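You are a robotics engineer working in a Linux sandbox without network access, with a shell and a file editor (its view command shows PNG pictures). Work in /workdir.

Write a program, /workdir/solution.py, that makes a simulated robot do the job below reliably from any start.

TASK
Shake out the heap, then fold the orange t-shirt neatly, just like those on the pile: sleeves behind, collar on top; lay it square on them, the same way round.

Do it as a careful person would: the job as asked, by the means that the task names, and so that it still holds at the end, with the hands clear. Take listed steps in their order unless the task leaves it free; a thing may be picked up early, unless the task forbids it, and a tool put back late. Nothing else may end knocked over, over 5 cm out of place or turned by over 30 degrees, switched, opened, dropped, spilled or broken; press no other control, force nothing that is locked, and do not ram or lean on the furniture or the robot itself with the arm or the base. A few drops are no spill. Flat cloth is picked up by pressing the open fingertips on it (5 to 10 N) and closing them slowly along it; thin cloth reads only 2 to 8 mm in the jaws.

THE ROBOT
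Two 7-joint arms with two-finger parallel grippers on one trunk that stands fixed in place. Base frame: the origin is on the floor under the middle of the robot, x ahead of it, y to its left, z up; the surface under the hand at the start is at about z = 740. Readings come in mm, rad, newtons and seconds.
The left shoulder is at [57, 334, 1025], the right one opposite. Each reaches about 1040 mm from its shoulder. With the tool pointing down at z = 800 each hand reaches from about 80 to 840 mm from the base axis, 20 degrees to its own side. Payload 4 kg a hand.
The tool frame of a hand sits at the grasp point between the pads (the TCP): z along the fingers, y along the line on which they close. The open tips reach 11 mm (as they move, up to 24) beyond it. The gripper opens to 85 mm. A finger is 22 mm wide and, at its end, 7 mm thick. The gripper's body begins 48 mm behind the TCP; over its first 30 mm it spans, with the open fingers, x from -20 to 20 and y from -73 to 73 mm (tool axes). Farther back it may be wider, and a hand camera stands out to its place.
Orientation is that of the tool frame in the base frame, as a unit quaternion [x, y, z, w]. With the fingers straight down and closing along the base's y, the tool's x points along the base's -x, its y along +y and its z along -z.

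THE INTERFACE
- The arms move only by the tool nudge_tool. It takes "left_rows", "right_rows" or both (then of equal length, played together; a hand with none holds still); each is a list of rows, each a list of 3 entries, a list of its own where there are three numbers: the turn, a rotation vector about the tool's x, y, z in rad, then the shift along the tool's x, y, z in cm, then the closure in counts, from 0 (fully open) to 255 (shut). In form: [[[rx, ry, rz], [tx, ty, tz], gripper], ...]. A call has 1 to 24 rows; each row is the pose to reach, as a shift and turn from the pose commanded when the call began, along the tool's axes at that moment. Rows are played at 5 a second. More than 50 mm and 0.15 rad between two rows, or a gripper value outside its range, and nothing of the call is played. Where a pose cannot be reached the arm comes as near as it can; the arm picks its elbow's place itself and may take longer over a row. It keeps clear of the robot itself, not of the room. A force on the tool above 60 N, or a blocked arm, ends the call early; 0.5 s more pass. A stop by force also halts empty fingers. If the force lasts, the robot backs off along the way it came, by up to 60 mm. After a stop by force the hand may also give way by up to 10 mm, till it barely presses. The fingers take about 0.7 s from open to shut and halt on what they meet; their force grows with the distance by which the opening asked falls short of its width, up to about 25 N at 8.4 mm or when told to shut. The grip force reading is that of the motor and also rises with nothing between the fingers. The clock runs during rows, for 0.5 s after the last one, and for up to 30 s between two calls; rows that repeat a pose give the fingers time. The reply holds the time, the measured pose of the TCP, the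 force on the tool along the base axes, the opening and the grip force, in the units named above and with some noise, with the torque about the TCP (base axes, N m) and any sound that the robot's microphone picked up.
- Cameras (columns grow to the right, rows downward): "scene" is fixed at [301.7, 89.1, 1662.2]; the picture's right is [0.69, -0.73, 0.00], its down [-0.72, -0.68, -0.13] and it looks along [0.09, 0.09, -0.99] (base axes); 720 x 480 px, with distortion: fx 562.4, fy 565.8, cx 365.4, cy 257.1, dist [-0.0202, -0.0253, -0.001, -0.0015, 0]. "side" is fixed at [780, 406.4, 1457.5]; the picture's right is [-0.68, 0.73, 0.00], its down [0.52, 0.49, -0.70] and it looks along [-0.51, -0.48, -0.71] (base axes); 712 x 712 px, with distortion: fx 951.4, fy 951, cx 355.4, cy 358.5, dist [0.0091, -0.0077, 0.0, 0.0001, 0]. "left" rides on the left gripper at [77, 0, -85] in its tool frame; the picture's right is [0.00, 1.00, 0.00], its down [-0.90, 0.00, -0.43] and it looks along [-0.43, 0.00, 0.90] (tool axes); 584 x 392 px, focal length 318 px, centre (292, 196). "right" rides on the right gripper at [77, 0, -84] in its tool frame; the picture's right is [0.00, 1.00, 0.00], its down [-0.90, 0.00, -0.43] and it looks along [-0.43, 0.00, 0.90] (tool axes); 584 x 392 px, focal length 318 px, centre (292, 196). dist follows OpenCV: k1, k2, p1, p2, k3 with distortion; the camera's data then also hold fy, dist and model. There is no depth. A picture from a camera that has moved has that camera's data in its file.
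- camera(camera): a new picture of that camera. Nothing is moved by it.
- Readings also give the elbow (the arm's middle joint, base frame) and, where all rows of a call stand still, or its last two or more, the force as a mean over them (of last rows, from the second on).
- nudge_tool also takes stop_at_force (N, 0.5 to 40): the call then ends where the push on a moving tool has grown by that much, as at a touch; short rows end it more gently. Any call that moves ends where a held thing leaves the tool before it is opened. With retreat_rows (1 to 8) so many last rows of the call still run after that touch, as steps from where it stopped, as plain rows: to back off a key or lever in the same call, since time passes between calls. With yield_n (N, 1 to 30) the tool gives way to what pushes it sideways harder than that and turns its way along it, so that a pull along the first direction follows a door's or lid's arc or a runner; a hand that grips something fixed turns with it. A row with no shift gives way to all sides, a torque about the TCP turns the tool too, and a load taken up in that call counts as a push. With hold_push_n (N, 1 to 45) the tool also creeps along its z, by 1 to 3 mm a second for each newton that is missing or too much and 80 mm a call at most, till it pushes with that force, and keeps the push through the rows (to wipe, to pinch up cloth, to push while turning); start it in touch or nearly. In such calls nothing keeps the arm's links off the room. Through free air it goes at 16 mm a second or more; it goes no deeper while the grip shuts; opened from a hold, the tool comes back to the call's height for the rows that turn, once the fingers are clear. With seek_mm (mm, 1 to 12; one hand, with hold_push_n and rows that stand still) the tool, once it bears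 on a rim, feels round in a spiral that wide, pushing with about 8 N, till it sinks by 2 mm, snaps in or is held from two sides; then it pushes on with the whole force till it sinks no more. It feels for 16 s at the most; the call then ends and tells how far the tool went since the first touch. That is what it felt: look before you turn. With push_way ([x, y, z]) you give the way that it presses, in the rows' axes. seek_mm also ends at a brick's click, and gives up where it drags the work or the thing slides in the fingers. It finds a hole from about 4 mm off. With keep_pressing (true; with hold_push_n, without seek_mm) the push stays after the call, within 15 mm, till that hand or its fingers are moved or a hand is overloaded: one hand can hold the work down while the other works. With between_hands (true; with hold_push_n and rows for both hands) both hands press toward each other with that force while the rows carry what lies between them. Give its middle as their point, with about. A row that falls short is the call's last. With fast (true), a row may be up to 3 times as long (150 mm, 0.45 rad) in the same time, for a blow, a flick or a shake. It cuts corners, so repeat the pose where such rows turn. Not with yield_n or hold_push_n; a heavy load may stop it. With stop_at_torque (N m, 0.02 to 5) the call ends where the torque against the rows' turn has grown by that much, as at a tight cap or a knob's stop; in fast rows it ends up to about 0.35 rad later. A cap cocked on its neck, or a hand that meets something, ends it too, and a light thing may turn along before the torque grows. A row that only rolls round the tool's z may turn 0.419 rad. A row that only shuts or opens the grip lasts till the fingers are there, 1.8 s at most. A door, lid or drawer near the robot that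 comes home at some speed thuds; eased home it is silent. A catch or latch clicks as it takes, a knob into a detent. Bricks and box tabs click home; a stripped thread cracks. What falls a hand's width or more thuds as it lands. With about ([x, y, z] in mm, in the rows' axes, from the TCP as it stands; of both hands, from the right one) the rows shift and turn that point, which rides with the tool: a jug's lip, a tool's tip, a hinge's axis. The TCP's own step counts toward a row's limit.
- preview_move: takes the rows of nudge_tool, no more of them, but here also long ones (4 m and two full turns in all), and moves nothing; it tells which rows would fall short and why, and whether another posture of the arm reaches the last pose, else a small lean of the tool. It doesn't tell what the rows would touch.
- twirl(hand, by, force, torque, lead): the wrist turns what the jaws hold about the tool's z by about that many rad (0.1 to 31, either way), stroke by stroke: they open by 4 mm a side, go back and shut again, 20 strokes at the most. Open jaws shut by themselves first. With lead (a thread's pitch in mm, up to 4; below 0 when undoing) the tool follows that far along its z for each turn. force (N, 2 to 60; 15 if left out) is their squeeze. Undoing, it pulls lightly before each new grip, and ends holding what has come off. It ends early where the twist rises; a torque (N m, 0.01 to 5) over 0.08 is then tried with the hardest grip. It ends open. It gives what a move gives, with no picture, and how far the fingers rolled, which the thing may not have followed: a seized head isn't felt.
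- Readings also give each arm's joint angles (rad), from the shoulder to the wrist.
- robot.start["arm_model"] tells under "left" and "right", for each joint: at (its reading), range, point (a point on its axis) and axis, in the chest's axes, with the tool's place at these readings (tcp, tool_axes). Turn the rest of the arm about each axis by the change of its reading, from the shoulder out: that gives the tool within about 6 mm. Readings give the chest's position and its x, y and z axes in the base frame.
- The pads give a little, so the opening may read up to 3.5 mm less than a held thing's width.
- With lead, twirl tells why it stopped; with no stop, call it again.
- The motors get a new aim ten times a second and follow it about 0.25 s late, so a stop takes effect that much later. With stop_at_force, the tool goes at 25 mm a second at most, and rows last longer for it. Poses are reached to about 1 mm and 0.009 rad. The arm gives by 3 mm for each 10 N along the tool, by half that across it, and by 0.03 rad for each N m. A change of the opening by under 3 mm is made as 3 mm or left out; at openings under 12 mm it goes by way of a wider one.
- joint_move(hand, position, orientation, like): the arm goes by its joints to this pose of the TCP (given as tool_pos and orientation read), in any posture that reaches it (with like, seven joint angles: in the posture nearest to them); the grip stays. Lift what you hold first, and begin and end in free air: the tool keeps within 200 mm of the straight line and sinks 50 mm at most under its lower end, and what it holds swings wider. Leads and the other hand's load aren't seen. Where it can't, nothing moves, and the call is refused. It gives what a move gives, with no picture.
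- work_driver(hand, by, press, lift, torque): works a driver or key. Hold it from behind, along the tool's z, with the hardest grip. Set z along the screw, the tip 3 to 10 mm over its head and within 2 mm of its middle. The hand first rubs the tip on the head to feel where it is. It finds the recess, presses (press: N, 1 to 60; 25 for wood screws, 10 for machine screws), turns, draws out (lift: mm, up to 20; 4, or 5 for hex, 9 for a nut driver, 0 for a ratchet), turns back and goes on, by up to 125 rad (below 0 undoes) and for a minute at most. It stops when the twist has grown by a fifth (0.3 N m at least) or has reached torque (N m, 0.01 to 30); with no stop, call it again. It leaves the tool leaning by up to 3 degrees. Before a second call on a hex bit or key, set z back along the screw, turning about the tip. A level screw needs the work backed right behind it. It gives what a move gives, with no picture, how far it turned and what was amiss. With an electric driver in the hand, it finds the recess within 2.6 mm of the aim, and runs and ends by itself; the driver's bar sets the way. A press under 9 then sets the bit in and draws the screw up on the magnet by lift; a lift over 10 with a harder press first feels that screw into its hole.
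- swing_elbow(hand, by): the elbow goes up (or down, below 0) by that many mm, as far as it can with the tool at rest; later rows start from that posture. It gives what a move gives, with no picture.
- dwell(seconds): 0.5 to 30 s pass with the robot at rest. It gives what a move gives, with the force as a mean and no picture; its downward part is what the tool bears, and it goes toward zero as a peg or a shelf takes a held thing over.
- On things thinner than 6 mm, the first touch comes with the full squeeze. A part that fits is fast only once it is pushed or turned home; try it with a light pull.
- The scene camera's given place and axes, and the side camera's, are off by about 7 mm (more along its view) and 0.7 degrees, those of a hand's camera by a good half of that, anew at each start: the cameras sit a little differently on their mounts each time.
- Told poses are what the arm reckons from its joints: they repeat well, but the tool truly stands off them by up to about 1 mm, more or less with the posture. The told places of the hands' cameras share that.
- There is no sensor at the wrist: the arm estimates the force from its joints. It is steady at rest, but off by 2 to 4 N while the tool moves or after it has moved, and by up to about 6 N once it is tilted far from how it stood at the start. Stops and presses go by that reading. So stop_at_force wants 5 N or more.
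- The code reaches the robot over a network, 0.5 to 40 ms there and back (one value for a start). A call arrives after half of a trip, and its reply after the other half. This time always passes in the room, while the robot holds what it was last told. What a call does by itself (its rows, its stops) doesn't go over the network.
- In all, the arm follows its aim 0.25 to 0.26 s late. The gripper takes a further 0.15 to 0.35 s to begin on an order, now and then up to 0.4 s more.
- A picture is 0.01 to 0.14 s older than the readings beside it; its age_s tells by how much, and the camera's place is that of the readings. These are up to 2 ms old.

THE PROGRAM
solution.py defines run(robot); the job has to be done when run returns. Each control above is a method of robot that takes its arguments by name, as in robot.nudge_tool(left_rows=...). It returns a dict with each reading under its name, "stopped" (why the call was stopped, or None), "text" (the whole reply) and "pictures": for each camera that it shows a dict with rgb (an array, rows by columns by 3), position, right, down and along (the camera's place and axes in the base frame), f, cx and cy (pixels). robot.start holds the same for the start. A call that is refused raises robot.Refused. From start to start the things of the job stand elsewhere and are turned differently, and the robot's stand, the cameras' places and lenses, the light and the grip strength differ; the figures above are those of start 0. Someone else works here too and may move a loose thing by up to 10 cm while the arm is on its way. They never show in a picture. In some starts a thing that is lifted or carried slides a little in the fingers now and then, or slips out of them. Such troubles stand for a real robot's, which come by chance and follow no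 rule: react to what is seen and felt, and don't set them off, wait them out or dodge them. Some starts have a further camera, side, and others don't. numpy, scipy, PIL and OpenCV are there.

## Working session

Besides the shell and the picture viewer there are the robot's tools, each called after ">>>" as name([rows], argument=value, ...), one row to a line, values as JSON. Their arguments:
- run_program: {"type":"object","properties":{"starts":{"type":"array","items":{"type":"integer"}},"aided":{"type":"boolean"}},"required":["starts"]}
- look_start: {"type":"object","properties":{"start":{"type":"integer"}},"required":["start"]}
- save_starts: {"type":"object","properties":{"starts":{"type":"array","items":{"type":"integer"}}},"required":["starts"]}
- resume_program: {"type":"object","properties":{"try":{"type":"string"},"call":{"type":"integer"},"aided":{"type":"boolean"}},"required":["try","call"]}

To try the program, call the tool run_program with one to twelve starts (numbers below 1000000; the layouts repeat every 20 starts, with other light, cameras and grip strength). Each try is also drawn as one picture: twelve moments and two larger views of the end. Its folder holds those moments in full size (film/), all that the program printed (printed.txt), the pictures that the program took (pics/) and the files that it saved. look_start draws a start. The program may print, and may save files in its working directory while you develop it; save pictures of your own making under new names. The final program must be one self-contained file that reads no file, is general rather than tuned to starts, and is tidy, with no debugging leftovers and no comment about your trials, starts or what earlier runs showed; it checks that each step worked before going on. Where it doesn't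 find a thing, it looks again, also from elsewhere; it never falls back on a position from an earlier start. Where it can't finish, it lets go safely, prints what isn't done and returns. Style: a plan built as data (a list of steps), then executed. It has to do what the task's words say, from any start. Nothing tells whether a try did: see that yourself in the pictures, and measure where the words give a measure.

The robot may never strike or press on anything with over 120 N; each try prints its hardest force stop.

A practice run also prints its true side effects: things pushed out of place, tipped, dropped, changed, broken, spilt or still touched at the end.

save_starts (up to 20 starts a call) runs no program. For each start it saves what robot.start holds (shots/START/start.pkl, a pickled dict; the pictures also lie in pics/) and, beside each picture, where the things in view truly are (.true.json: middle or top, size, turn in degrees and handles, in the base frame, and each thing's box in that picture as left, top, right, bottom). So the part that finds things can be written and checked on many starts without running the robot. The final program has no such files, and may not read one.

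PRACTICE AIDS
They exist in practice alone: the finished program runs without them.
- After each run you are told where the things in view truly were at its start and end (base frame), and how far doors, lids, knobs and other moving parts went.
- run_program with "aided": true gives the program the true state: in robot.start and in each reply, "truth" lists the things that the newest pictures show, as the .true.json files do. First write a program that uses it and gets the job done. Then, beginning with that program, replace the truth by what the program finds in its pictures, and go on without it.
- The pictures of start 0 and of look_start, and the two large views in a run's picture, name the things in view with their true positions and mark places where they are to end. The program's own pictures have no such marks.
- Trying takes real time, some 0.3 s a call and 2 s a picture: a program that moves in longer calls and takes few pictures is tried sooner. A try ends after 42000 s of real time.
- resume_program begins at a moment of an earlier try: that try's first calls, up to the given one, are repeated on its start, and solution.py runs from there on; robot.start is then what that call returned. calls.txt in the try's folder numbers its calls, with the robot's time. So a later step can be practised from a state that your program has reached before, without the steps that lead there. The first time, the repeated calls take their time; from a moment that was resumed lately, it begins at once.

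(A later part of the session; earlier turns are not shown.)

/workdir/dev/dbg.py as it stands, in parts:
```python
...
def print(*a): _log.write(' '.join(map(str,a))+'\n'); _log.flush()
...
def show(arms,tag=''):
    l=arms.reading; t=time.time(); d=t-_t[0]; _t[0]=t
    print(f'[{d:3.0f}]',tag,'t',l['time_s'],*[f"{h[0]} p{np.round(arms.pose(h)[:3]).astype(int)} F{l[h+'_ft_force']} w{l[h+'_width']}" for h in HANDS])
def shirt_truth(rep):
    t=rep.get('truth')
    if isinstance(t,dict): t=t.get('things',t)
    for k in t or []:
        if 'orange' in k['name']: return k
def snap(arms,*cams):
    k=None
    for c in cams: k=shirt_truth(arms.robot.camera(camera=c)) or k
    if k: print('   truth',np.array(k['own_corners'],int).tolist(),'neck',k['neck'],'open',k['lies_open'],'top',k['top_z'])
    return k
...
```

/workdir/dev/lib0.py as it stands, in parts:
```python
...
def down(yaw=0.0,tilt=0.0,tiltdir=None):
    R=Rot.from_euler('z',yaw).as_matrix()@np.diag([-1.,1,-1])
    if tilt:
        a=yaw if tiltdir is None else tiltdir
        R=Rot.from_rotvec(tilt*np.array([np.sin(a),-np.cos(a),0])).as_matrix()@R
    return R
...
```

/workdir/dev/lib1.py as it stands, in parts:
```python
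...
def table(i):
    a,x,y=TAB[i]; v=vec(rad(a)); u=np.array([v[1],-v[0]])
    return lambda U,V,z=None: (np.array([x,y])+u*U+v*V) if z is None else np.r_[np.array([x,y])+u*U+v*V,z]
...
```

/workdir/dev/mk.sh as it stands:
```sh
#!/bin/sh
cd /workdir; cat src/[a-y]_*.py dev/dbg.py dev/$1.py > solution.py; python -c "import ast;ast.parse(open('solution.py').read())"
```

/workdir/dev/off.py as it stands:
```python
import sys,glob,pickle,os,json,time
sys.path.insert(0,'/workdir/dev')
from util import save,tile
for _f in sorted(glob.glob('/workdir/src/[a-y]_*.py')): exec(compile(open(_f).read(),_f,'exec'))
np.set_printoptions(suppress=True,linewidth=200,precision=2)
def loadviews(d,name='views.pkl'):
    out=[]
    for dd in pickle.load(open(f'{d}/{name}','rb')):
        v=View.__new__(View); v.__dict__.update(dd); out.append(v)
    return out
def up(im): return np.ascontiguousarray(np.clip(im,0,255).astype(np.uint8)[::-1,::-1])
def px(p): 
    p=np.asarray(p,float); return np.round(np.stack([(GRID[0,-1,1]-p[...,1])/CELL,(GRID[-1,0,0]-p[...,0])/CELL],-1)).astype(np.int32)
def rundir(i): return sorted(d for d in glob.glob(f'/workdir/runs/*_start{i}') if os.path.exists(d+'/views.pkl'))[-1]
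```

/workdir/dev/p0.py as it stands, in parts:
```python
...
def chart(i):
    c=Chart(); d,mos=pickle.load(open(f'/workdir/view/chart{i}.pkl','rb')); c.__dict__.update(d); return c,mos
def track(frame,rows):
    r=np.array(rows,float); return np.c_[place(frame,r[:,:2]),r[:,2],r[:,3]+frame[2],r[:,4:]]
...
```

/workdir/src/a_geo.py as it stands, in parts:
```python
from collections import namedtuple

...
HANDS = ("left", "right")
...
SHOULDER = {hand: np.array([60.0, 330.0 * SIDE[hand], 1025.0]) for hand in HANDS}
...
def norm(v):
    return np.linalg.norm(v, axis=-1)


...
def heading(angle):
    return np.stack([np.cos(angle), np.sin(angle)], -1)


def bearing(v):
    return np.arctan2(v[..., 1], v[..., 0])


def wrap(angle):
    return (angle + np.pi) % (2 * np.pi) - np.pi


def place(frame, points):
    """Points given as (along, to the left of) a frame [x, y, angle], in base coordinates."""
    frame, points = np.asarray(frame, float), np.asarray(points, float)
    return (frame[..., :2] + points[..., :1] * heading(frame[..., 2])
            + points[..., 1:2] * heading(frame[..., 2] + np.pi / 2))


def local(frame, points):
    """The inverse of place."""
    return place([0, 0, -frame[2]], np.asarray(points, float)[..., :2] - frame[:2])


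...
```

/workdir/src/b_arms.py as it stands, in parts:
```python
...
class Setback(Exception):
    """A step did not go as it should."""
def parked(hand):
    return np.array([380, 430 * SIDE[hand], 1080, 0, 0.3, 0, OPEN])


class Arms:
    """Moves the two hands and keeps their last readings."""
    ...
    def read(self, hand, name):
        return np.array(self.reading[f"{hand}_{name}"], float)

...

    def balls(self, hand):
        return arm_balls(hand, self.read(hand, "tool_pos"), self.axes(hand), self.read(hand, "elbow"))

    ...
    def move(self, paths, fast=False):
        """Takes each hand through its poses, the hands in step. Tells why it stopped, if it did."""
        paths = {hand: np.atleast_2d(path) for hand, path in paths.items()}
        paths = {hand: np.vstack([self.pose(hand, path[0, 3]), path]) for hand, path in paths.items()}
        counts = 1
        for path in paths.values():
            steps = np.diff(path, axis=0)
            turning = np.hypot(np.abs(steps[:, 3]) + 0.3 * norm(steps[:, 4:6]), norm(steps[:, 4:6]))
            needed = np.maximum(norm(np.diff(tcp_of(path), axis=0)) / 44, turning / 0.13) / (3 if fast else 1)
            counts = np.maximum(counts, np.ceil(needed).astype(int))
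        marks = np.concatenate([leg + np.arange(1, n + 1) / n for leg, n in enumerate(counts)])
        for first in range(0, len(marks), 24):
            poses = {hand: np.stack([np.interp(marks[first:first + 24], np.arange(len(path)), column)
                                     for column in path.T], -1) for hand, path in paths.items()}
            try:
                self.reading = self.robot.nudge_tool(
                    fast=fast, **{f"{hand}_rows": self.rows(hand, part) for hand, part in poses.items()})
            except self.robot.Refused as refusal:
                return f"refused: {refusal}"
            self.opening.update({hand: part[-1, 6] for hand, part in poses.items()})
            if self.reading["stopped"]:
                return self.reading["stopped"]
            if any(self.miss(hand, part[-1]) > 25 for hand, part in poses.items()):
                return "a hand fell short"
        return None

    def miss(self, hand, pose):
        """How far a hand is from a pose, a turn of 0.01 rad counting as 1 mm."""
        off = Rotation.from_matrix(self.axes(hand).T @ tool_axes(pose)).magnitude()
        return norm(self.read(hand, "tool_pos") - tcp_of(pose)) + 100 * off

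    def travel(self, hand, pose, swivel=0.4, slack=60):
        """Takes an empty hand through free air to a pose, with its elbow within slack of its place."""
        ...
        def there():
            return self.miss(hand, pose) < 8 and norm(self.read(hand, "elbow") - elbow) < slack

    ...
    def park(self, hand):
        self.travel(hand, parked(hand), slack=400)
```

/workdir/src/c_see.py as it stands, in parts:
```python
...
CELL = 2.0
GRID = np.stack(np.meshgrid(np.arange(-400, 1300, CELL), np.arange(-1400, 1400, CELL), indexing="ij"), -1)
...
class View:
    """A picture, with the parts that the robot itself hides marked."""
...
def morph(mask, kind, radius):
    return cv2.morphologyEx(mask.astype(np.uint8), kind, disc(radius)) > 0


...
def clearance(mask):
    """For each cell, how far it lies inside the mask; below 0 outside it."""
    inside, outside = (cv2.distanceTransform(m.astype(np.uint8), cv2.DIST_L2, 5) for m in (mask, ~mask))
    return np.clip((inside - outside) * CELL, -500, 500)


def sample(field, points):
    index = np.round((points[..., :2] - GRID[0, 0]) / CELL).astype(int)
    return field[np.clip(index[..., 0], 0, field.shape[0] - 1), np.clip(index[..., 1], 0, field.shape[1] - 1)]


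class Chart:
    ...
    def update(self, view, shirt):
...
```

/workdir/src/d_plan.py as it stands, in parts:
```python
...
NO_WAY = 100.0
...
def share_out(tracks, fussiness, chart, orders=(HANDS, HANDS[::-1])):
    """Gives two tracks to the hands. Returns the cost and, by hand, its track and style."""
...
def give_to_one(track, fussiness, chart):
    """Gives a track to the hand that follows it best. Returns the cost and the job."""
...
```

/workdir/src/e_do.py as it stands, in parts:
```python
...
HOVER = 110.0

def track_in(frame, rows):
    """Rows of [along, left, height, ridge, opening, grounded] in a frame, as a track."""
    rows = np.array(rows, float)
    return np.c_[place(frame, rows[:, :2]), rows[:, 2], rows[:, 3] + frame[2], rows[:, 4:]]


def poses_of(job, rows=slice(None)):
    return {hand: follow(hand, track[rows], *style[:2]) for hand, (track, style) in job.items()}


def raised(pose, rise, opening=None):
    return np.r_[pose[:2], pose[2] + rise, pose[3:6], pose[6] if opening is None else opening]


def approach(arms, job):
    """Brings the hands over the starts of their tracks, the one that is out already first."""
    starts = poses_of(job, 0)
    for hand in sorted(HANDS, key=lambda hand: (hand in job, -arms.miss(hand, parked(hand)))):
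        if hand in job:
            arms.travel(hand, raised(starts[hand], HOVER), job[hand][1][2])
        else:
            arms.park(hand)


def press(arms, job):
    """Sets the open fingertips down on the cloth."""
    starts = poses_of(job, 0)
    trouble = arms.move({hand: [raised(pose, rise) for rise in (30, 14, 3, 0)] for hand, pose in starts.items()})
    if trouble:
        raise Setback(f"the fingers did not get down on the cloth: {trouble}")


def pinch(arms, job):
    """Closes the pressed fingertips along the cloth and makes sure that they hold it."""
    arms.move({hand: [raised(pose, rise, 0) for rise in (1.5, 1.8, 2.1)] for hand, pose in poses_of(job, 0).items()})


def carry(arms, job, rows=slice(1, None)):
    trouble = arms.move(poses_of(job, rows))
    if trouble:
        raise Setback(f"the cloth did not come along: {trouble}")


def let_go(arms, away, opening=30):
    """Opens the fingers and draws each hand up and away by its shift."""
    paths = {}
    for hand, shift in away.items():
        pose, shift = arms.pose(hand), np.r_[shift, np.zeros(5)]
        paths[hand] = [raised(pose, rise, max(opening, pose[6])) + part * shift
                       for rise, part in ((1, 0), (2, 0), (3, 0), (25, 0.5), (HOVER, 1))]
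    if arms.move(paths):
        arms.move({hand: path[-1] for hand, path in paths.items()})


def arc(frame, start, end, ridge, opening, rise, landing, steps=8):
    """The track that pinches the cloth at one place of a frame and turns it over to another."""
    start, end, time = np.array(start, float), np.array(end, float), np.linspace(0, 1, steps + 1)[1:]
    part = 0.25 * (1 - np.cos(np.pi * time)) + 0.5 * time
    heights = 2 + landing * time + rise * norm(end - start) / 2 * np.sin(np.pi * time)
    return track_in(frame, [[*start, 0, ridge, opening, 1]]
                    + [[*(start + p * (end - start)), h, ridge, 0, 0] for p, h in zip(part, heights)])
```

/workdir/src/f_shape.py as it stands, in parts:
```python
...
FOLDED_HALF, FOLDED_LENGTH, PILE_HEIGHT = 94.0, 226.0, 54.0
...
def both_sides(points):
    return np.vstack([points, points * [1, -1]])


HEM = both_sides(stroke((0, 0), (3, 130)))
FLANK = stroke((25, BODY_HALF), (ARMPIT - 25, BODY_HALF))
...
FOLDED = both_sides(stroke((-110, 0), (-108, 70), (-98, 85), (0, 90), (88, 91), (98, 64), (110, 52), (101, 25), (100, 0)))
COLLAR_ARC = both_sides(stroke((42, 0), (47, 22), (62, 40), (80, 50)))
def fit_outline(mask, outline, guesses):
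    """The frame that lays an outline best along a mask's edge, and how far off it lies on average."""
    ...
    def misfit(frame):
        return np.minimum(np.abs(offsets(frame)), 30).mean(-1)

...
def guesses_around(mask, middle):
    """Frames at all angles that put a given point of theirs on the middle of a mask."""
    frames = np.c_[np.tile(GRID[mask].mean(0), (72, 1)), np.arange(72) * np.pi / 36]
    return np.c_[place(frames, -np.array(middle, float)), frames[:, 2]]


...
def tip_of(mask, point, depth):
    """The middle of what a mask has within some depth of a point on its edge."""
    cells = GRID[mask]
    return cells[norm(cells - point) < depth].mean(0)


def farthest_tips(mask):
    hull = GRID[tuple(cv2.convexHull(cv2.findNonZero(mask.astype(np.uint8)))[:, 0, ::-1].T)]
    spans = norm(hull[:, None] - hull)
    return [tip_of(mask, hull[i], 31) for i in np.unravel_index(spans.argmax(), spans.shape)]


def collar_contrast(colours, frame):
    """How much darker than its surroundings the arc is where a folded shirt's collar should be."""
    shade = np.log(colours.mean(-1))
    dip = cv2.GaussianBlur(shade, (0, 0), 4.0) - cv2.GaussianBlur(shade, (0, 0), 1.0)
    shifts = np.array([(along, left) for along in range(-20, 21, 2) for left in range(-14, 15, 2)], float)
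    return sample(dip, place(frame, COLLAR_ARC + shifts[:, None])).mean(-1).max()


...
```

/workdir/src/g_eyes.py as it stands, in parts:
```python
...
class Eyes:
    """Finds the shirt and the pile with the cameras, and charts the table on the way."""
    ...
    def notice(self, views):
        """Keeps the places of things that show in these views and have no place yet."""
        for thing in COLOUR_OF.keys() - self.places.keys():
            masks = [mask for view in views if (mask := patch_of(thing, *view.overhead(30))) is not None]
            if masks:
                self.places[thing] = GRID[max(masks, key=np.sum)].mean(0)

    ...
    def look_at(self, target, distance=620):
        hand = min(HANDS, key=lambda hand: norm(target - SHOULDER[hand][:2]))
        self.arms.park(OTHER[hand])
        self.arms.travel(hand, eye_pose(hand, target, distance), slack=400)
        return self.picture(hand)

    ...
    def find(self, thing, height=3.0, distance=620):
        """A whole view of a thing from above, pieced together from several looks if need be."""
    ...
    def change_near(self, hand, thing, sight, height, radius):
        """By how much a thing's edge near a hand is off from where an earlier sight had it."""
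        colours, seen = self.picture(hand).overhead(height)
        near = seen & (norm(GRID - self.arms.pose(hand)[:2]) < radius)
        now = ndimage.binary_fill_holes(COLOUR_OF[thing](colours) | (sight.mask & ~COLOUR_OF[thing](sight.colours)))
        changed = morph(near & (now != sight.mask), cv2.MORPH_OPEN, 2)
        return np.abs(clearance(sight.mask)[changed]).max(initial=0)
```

View /workdir/view/a.png

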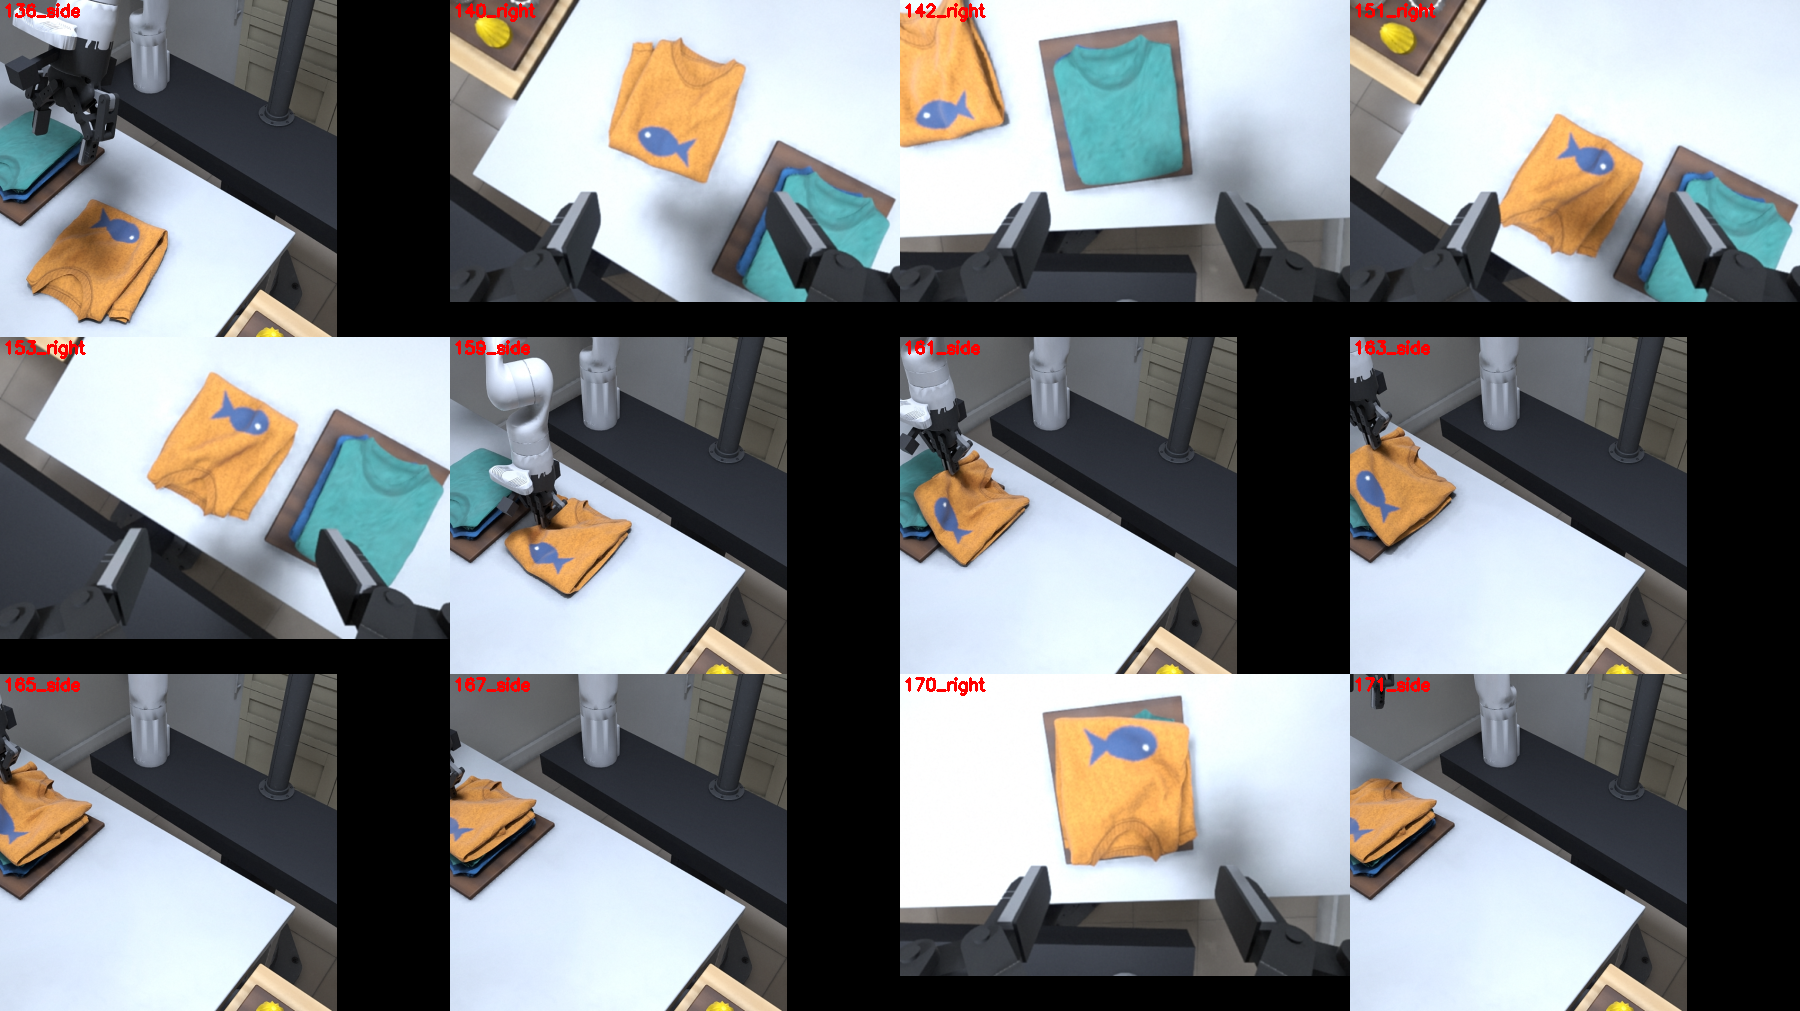

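```bash
cd /workdir; python - <<'E'
s=open('src/f_shape.py').read()
a=s.index("def collar_contrast")
s=s[:a]+'''def find_hem(mask, expected=None):
    """The frame in which a mask ends like the lower part of a shirt, and its misfit."""
    field = ndimage.gaussian_filter(clearance(mask), 8)
    inward = bearing(np.stack(np.gradient(field), -1))
    edge = mask & ~morph(mask, cv2.MORPH_ERODE, 2)
    guesses = np.c_[GRID[edge], inward[edge]][::3]
    if expected is not None and (ahead := np.cos(guesses[:, 2] - expected[2]) > 0.7).any():
        guesses = guesses[ahead]
    return fit_outline(mask, np.vstack([HEM, both_sides(FLANK[FLANK[:, 0] < 170])]), guesses)


def hem_corner(mask, frame, side):
    cells = local(frame, GRID[mask]) * [1, side]
    cells = cells[(cells[:, 0] < 120) & (cells[:, 1] > 0)]
    return place(frame, cells[(cells[:, 1] - cells[:, 0]).argmax()] * [1, side])


def print_of(colours, mask):
    """Where the blue print on the shirt's front shows."""
    red, _, blue = np.moveaxis(colours, -1, 0)
    return morph(morph(mask, cv2.MORPH_ERODE, 4) & (blue > 1.1 * red), cv2.MORPH_OPEN, 4)


def collar_contrast(colours, mask, frame):
    """How much darker than its surroundings the arc is where a folded shirt's collar should be."""
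    shade = np.log(colours.mean(-1) + 1)
    dip = cv2.GaussianBlur(shade, (0, 0), 4.0) - cv2.GaussianBlur(shade, (0, 0), 1.0)
    shifts = np.array([(along, left) for along in range(-20, 21, 2) for left in range(-14, 15, 2)], float)
    return sample(dip * mask, place(frame, COLLAR_ARC + shifts[:, None])).mean(-1).max()


def find_pile(colours, mask):
    """The frame of the pile's top shirt, turned toward the end that shows the collar, and its misfit."""
    fit = fit_outline(mask, FOLDED, guesses_around(mask, (0, 0)))
    fits = fit, fit_outline(mask, FOLDED, fit[0] + [0, 0, np.pi])
    return min(fits, key=lambda fit: fit[1] - 100 * collar_contrast(colours, mask, fit[0]))
'''
open('src/f_shape.py','w').write(s)
s=open('src/e_do.py').read()
s=s.replace('''def approach(arms, job):
    """Brings the hands over the starts of their tracks, the one that is out already first."""
    starts = poses_of(job, 0)
    for hand in sorted(HANDS, key=lambda hand: (hand in job, -arms.miss(hand, parked(hand)))):
        if hand in job:
            arms.travel(hand, raised(starts[hand], HOVER), job[hand][1][2])
        else:
            arms.park(hand)
''','''def approach(arms, job):
    """Brings the hands over the starts of their tracks, the one that is out already first."""
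    starts = poses_of(job, 0)
    for hand in sorted(HANDS, key=lambda hand: (hand in job, -arms.miss(hand, parked(hand)))):
        if hand in job:
            arms.travel(hand, raised(starts[hand], HOVER + 60), job[hand][1][2])
        else:
            arms.park(hand)
    arms.move({hand: raised(pose, HOVER) for hand, pose in starts.items()})
''')
s=s.replace('''    arms.move({hand: [raised(pose, rise, 0) for rise in (1.5, 1.8, 2.1)] for hand, pose in poses_of(job, 0).items()})
''','''    arms.move({hand: [raised(pose, rise, 0) for rise in (1.5, 1.8, 2.1)] for hand, pose in poses_of(job, 0).items()})
    if not all(arms.holds(hand) for hand in job):
        raise Setback("a pinch came up empty")
''')
s=s.replace('''def let_go(''','''def shake(arms, job, row, way):
    """Flaps what the hands hold to and fro along a bearing."""
    swing, dip = np.r_[45 * heading(way), np.zeros(5)], np.r_[0, 0, 25, np.zeros(4)]
    trouble = arms.move({hand: [pose + swing, pose + swing, pose - swing - dip, pose - swing - dip] * 2 + [pose] * 2
                         for hand, pose in poses_of(job, row).items()}, fast=True)
    if trouble:
        raise Setback(f"the shaking went wrong: {trouble}")


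def let_go(''')
a=s.index("def arc(")
s=s[:a].rstrip()+"\n"
s=s.replace('''def track_in(frame, rows):
    """Rows of [along, left, height, ridge, opening, grounded] in a frame, as a track."""
    rows = np.array(rows, float)
    return np.c_[place(frame, rows[:, :2]), rows[:, 2], rows[:, 3] + frame[2], rows[:, 4:]]


''','')
open('src/e_do.py','w').write(s)
s=open('src/b_arms.py').read()
s=s.replace('''    def balls(self, hand):''','''    def holds(self, hand):
        return self.opening[hand] == 0 and self.read(hand, "width") > 0.8

    def balls(self, hand):''')
s=s.replace("counts = 1\n","counts = 1\n")
open('src/b_arms.py','w').write(s)
E
cat > src/h_tracks.py <<'E'


# ------------------------------------------------------------------ tracks

ACROSS = np.pi / 2
SLEEVE_LAY = [(100, 406), (-20, 336), (60, 236), (170, 126), (300, 36), (350, 18)]
HEM_LAY = [(400, 480), (452, 436), (422, 376), (312, 246), (182, 126), (62, 36), (12, 14)]
LIFT_ROWS = 5


def track_in(frame, rows):
    """Rows of [along, left, height, ridge, opening, grounded] in a frame, as a track."""
    rows = np.array(rows, float)
    return np.c_[place(frame, rows[:, :2]), rows[:, 2], rows[:, 3] + frame[2], rows[:, 4:]]


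def lay_tracks(frame, half, path):
    """Two tracks, side by side, that lay hanging cloth along a path of (along, height)."""
    return [track_in(frame, [[along, side * half, height, ACROSS, 0, 0] for along, height in path]) for side in (1, -1)]


def lift_tracks(grips, frame, half, path):
    """Two tracks that pinch the cloth at two places, lift it, turn it to a frame and lay it there."""
    facing = frame[2] + wrap(bearing(grips[0] - grips[1]) - ACROSS - frame[2])
    start = np.r_[(grips[0] + grips[1]) / 2, facing, norm(grips[0] - grips[1]) / 2]
    end = np.r_[place(frame, [path[0][0], 0]), frame[2], half]
    parts = np.array([0, 0.05, 0.3, 0.55, 0.8])[:, None]
    bars = start + parts * (end - start)
    heights = path[0][1] * np.array([0, 0.28, 0.6, 0.82, 0.95])
    grounded = heights == 0
    return [np.vstack([np.c_[place(bars[:, :3], bars[:, 3:] * [0, side]), heights, bars[:, 2] + ACROSS,
                             38 * grounded, grounded], laying])
            for side, laying in zip((1, -1), lay_tracks(frame, half, path))]


def arc(frame, start, end, ridge, opening, rise, landing, steps=8):
    """The track that pinches the cloth at one place of a frame and turns it over to another."""
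    start, end, time = np.array(start, float), np.array(end, float), np.linspace(0, 1, steps + 1)[1:]
    part = 0.25 * (1 - np.cos(np.pi * time)) + 0.5 * time
    heights = 2 + landing * time + rise * norm(end - start) / 2 * np.sin(np.pi * time)
    return track_in(frame, [[*start, 0, ridge, opening, 1]]
                    + [[*(start + p * (end - start)), h, ridge, 0, 0] for p, h in zip(part, heights)])


def side_tracks(frame, side, steps=8):
    return [arc(frame, (22, side * 148), (22, side * 60), 0, 34, 0.85, 8, steps),
            arc(frame, (330, side * 168), (330, side * 44), 0, 34, 0.85, 8, steps)]


def half_tracks(frame, steps=10):
    return [arc(frame, (400, side * 62), (0, side * 62), ACROSS, 38, 0.8, 20, steps) for side in (1, -1)]


# ---------------------------------------------------------- a place to work

FOOTPRINT = both_sides(np.array([(0, 0), (0, 80), (0, 160), (85, 160), (170, 160), (260, 170), (300, 190),
                                 (350, 190), (400, 120), (430, 50), (210, 0), (330, 60), (100, 60)], float))
ONE_HANDED = 3.0


def side_cost(frame, side, chart):
    tracks = side_tracks(frame, side, steps=2)
    cost = share_out(tracks, 1, chart)[0]
    return cost if cost < ONE_HANDED else min(cost, ONE_HANDED + sum(give_to_one(t, 1, chart)[0] for t in tracks))


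def work_places(chart, order, pile, count=6):
    """Frames in which the hands, in this order, can lay the shirt and then fold it, the best first."""
    def first_costs(frames):
        room = sample(chart.room, place(frames[:, None], FOOTPRINT)).min(-1)
        ends = place(frames[:, None], [(0, 0), (400, 0)])
        far = np.maximum(*(norm(ends - SHOULDER[hand][:2]).max(-1) for hand in HANDS))
        return ((np.maximum(30 - room, 0) / 20)**2 + 0.5 * wrap(frames[:, 2] + np.pi - pile[2])**2 / np.pi
                + NO_WAY * ((room < -10) | (far > 1100)))

    parts = [lambda frame: share_out(lay_tracks(frame, 145, HEM_LAY[1::2] + HEM_LAY[-1:]), 0, chart, [order])[0],
             lambda frame: share_out(half_tracks(frame, steps=2), 4, chart)[0],
             lambda frame: side_cost(frame, 1, chart),
             lambda frame: side_cost(frame, -1, chart)]
    found = []

    def try_frames(frames):
        costs = first_costs(frames)
        for cost, frame in sorted(zip(costs, map(tuple, frames))):
            bound = found[count - 1][0] if len(found) >= count else NO_WAY
            for part in parts:
                cost += part(np.array(frame)) if cost < bound else 0
            if cost < bound:
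                bisect.insort(found, (cost, frame))

    def lattice(*axes):
        return np.stack(np.meshgrid(*axes), -1).reshape(-1, 3)

    try_frames(lattice(np.arange(0, 1000, 40), np.arange(-1000, 1000, 40), np.arange(-15, 15) * np.pi / 15))
    for _, frame in found[:3]:
        try_frames(frame + lattice([-14, 0, 14], [-14, 0, 14], [-0.07, 0, 0.07]))
    return [(cost, np.array(frame)) for cost, frame in found]
E
sed -i 's/^from collections import namedtuple/import bisect\nfrom collections import namedtuple/' src/a_geo.py
cat > dev/p3.py <<'E'
__name__='x'; exec(open('/workdir/dev/p0.py').read())
P=pickle.load(open('/workdir/view/piles.pkl','rb'))
P.update({5:np.array([60,-860,-0.5]),6:np.array([365,-734,-0.66]),10:np.array([498,-463,-0.03]),12:np.array([421,-41,0.17]),18:np.array([720,140,0.65])})
for i in map(int,sys.argv[1:]):
    ch,mos=chart(i); t=time.time()
    W=work_places(ch,HANDS,P[i])
    pickle.dump(W,open(f'/workdir/view/W{i}.pkl','wb'))
    if not W: print(i,'none',f'{time.time()-t:.0f}s'); continue
    c,f=W[0]; hc,job=share_out(half_tracks(f,2),4,ch)
    print(i,f'{time.time()-t:.0f}s',len(W),round(c,2),f[:2],round(np.degrees(f[2])),'room',round(sample(ch.room,place(f,FOOTPRINT)).min()),'lay',round(share_out(lay_tracks(f,145,HEM_LAY),0,ch,[HANDS])[0],2),'half',round(hc,2),[j[1] for j in job.values()],'sides',[round(side_cost(f,g,ch),2) for g in (1,-1)],'turn',round(np.degrees(wrap(P[i][2]-f[2]-np.pi))),flush=True)
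E
export OMP_NUM_THREADS=1; (python dev/p3.py 0 1 2 3 4 5 6 7 8 9 > view/o1.txt 2>&1 &  python dev/p3.py 10 11 12 13 14 15 16 17 18 19 > view/o2.txt 2>&1; wait); cat view/o1.txt view/o2.txt
```

```text
0 12s 27 3.07 [ 760. -186.] 124 room 28 lay 1.12 half 1.14 [array([-3.14,  0.  ,  0.45]), array([-0.26, -0.3 ,  0.9 ])] sides [np.float64(0.37), np.float64(0.86)] turn 65
1 7s 26 3.94 [ 694. -160.] 96 room 17 lay 0.31 half 1.72 [array([-3.14,  0.  ,  0.45]), array([ 0.26, -0.3 ,  0.45])] sides [np.float64(0.18), np.float64(1.09)] turn 71
2 3s 25 6.71 [600. 334.] -84 room 4 lay 0.75 half 2.56 [array([-0.52,  0.  ,  0.45]), array([-3.14, -0.3 ,  0.45])] sides [np.float64(0.92), np.float64(0.17)] turn -119
3 6s 29 5.29 [386.  26.] 4 room 30 lay 0.33 half 3.03 [array([ 0.26, -0.3 ,  0.  ]), array([-0.52,  0.  ,  0.45])] sides [np.float64(0.44), np.float64(0.23)] turn -162
4 12s 31 1.63 [534. -94.] 96 room 29 lay 0.2 half 0.61 [array([-3.14,  0.  ,  0.45]), array([ 0.  , -0.3 ,  0.45])] sides [np.float64(0.37), np.float64(0.22)] turn 70
5 none 0s
6 2s 16 6.92 [ 454. -626.] 44 room 14 lay 0.39 half 1.2 [array([-3.14,  0.  ,  0.45]), array([-3.14,  0.  ,  0.45])] sides [np.float64(0.84), np.float64(3.4)] turn 98
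7 4s 24 4.68 [ 454. -614.] 80 room 12 lay 0.2 half 1.71 [array([-3.14,  0.3 ,  0.9 ]), array([-3.14, -0.3 ,  0.45])] sides [np.float64(0.52), np.float64(1.01)] turn 101
8 9s 32 1.74 [ 546. -266.] 88 room 26 lay 0.2 half 0.8 [array([ 0.  , -0.3 ,  0.45]), array([-2.88,  0.  ,  0.45])] sides [np.float64(0.21), np.float64(0.3)] turn 65
9 3s 20 7.32 [ 440. -586.] 36 room 16 lay 0.34 half 1.01 [array([-3.14,  0.  ,  0.45]), array([-2.88,  0.  ,  0.45])] sides [np.float64(0.81), np.float64(3.44)] turn 161
10 6s 27 2.18 [ 534. -320.] 84 room 22 lay 0.18 half 0.78 [array([ 0.  , -0.3 ,  0.45]), array([-3.14,  0.  ,  0.45])] sides [np.float64(0.27), np.float64(0.37)] turn 94
11 14s 31 1.4 [ 586. -226.] 100 room 34 lay 0.26 half 0.53 [array([-3.14,  0.  ,  0.45]), array([ 0.  , -0.3 ,  0.45])] sides [np.float64(0.13), np.float64(0.29)] turn 62
12 9s 40 2.42 [546. 520.] -96 room 14 lay 0.34 half 0.63 [array([0.  , 0.  , 0.45]), array([-3.14, -0.3 ,  0.45])] sides [np.float64(0.34), np.float64(0.21)] turn -74
13 10s 30 1.77 [ 574. -294.] 100 room 25 lay 0.22 half 0.64 [array([ 0.  , -0.3 ,  0.45]), array([-3.14,  0.  ,  0.9 ])] sides [np.float64(0.24), np.float64(0.24)] turn 89
14 1s 12 11.8 [ 374. -520.] 12 room 10 lay 0.3 half 4.97 [array([-2.62,  0.  ,  0.45]), array([-2.88,  0.  ,  0.45])] sides [np.float64(1.08), np.float64(3.39)] turn 148
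15 2s 15 7.73 [ 306. -586.] 32 room 4 lay 0.37 half 1.04 [array([-3.14,  0.  ,  0.45]), array([-3.14,  0.  ,  0.45])] sides [np.float64(1.07), np.float64(3.15)] turn 93
16 6s 24 5.24 [ 654. -240.] 88 room 16 lay 0.29 half 2.72 [array([-3.14,  0.  ,  0.9 ]), array([ 0.26, -0.3 ,  0.45])] sides [np.float64(0.18), np.float64(1.05)] turn 104
17 1s 10 7.0 [ 386. -626.] 36 room 10 lay 0.46 half 0.95 [array([-3.14,  0.  ,  0.  ]), array([-3.14,  0.  ,  0.45])] sides [np.float64(0.92), np.float64(3.24)] turn 96
18 3s 22 5.43 [400. 600.] -52 room 34 lay 0.25 half 0.93 [array([0.  , 0.  , 0.45]), array([0. , 0.3, 0.9])] sides [np.float64(3.23), np.float64(0.63)] turn -91
19 9s 27 2.9 [626. 226.] -92 room 22 lay 0.35 half 1.11 [array([-3.14, -0.3 ,  0.45]), array([0.  , 0.  , 0.45])] sides [np.float64(0.84), np.float64(0.16)] turn -81
```

```bash
cd /workdir; cat > src/i_steps.py <<'E'


# ------------------------------------------------------------------- steps

SURVEY = [(-120, 260), (220, 200), (220, -250), (-120, -330)]


class Folder:
    """The steps of the job. Each looks first, and raises a Setback if things are not as it needs them."""

    def __init__(self, robot):
        self.arms = Arms(robot)
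        self.eyes = Eyes(self.arms)
        self.chart = self.eyes.chart
        self.pile = self.frame = None
        self.places = {}

    def see_pile(self):
        sight = self.eyes.find("pile", PILE_HEIGHT - 10, 450)
        self.pile, misfit = find_pile(*sight)
        if misfit > 6:
            raise Setback("the pile does not look like folded shirts")
        return sight

    def work_places(self, order):
        if order not in self.places:
            self.places[order] = work_places(self.chart, order, self.pile)
        return self.places[order]

    def take_hold(self, job, sight, radius=150):
        """Pinches the cloth at the starts of a job's tracks, unless it has moved since it was seen."""
        approach(self.arms, job)
        changes = [self.eyes.change_near(hand, "shirt", sight, 3, radius) for hand in job]
        print("changes", changes)
        if max(changes) > 40:
            raise Setback("the shirt has been moved")
        press(self.arms, job)
        pinch(self.arms, job)

    def hang_and_lay(self, job, sight, frame, away, radius):
        self.take_hold(job, sight, radius)
        carry(self.arms, job, slice(1, LIFT_ROWS + 1))
        shake(self.arms, job, LIFT_ROWS, frame[2])
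        carry(self.arms, job, slice(LIFT_ROWS + 1, None))
        let_go(self.arms, dict.fromkeys(job, away * heading(frame[2])))

    def survey(self):
        """Charts the free table around the heap and finds the pile."""
        heap = GRID[self.eyes.find("shirt").mask].mean(0)
        for spot in place([*heap, bearing(heap)], SURVEY):
            view = self.eyes.look_at(np.maximum(spot, [250, -np.inf]))
            self.chart.update(view, self.eyes.shirt)
            self.eyes.notice([view])
        self.see_pile()

    def shake_out(self):
        """Lifts the heap by its two farthest tips, shakes it and draws it out over the table."""
        sight = self.eyes.find("shirt", distance=520)
        tips = farthest_tips(sight.mask)
        options = []
        for cost, frame in self.work_places(HANDS)[:12]:
            for shift in (0, -60, 60):
                shifted = np.r_[place(frame, (shift, 0)), frame[2]]
                for grips in (tips, tips[::-1]):
                    lift_cost, job = share_out(lift_tracks(grips, shifted, 192, SLEEVE_LAY), 0.3, self.chart, [HANDS])
                    options.append((lift_cost + 0.3 * cost + abs(shift) / 40, job, shifted))
        cost, job, frame = cheapest(options, "lift the heap")
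        print("shake", cost, frame, tips, [style for _, style in job.values()])
        self.hang_and_lay(job, sight, frame, 30, 45)
        self.frame = np.r_[place(frame, (100, 0)), frame[2]]
        self.eyes.places["shirt"] = place(frame, (270, 0))

    def spread(self):
        """Lifts the shirt by the corners of its hem, shakes it and lays it flat, face down."""
        sight = self.eyes.find("shirt")
        hem, misfit = find_hem(sight.mask, self.frame)
        print("hem", hem, misfit, local(self.frame, hem), print_of(*sight).sum() * 4)
        if misfit > 14:
            raise Setback("the hem does not show")
        face_up = print_of(*sight).sum() * CELL**2 > 300
        grips = [tip_of(sight.mask, hem_corner(sight.mask, hem, side), 27) for side in ((-1, 1) if face_up else (1, -1))]
        options = []
        for order in (HANDS, HANDS[::-1]):
            for cost, frame in self.work_places(order):
                lift_cost, job = share_out(lift_tracks(grips, frame, 145, HEM_LAY), 0.5, self.chart, [order])
                options.append((lift_cost + cost, job, frame))
            if any(job for _, job, _ in options):
                break
        cost, job, frame = cheapest(options, "lift the hem")
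        print("spread", cost, frame, grips, [style for _, style in job.values()])
        self.hang_and_lay(job, sight, frame, -25, 150)
        self.frame = frame
        self.eyes.places["shirt"] = place(frame, (215, 0))
E
cat >> src/d_plan.py <<'E'


def cheapest(options, purpose):
    """The option of least cost; each begins with its cost and its job."""
    options = [option for option in options if option[1]]
    if not options:
        raise Setback(f"the arms have no way to {purpose}")
    return min(options, key=lambda option: option[0])
E
cat >> dev/dbg.py <<'E'
_views=[]; _tag=['']
def _picture(self,camera):
    rep=self.arms.robot.camera(camera=camera); v=View(rep['pictures'][camera],self.arms,camera)
    v.truth=shirt_truth(rep); v.tag=_tag[0]; v.camera=camera; _views.append(v.__dict__); pickle.dump(_views,open('views2.pkl','wb')); return v
Eyes.picture=_picture
def _traced(name):
    f=globals()[name]
    def g(arms,*a,**k):
        try: return f(arms,*a,**k)
        finally: show(arms,name)
    globals()[name]=g
for _n in ('approach','press','pinch','carry','shake','let_go'): _traced(_n)
def truthline():
    k=_views[-1]['truth'] if _views else None
    if k: print('   truth',np.array(k['own_corners'],int).tolist(),'neck',k['neck'],'open',k['lies_open'],'top',k['top_z'])
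def steps(F,*names):
    for n in names:
        _tag[0]=n; print('==',n)
        try: getattr(F,n)()
        except Setback as e:
            print('SETBACK',e); show(F.arms); snap(F.arms,'scene'); return False
        finally: pickle.dump((F.chart.room,F.chart.to_things,F.pile,F.frame),open('state.pkl','wb'))
    return True
E
cat > dev/x6.py <<'E'
def run(robot):
    F=Folder(robot)
    if steps(F,'survey','shake_out','spread'):
        _tag[0]='flat'; s=F.eyes.find('shirt'); truthline()
E
dev/mk.sh x6
```

```text
(no output)
```

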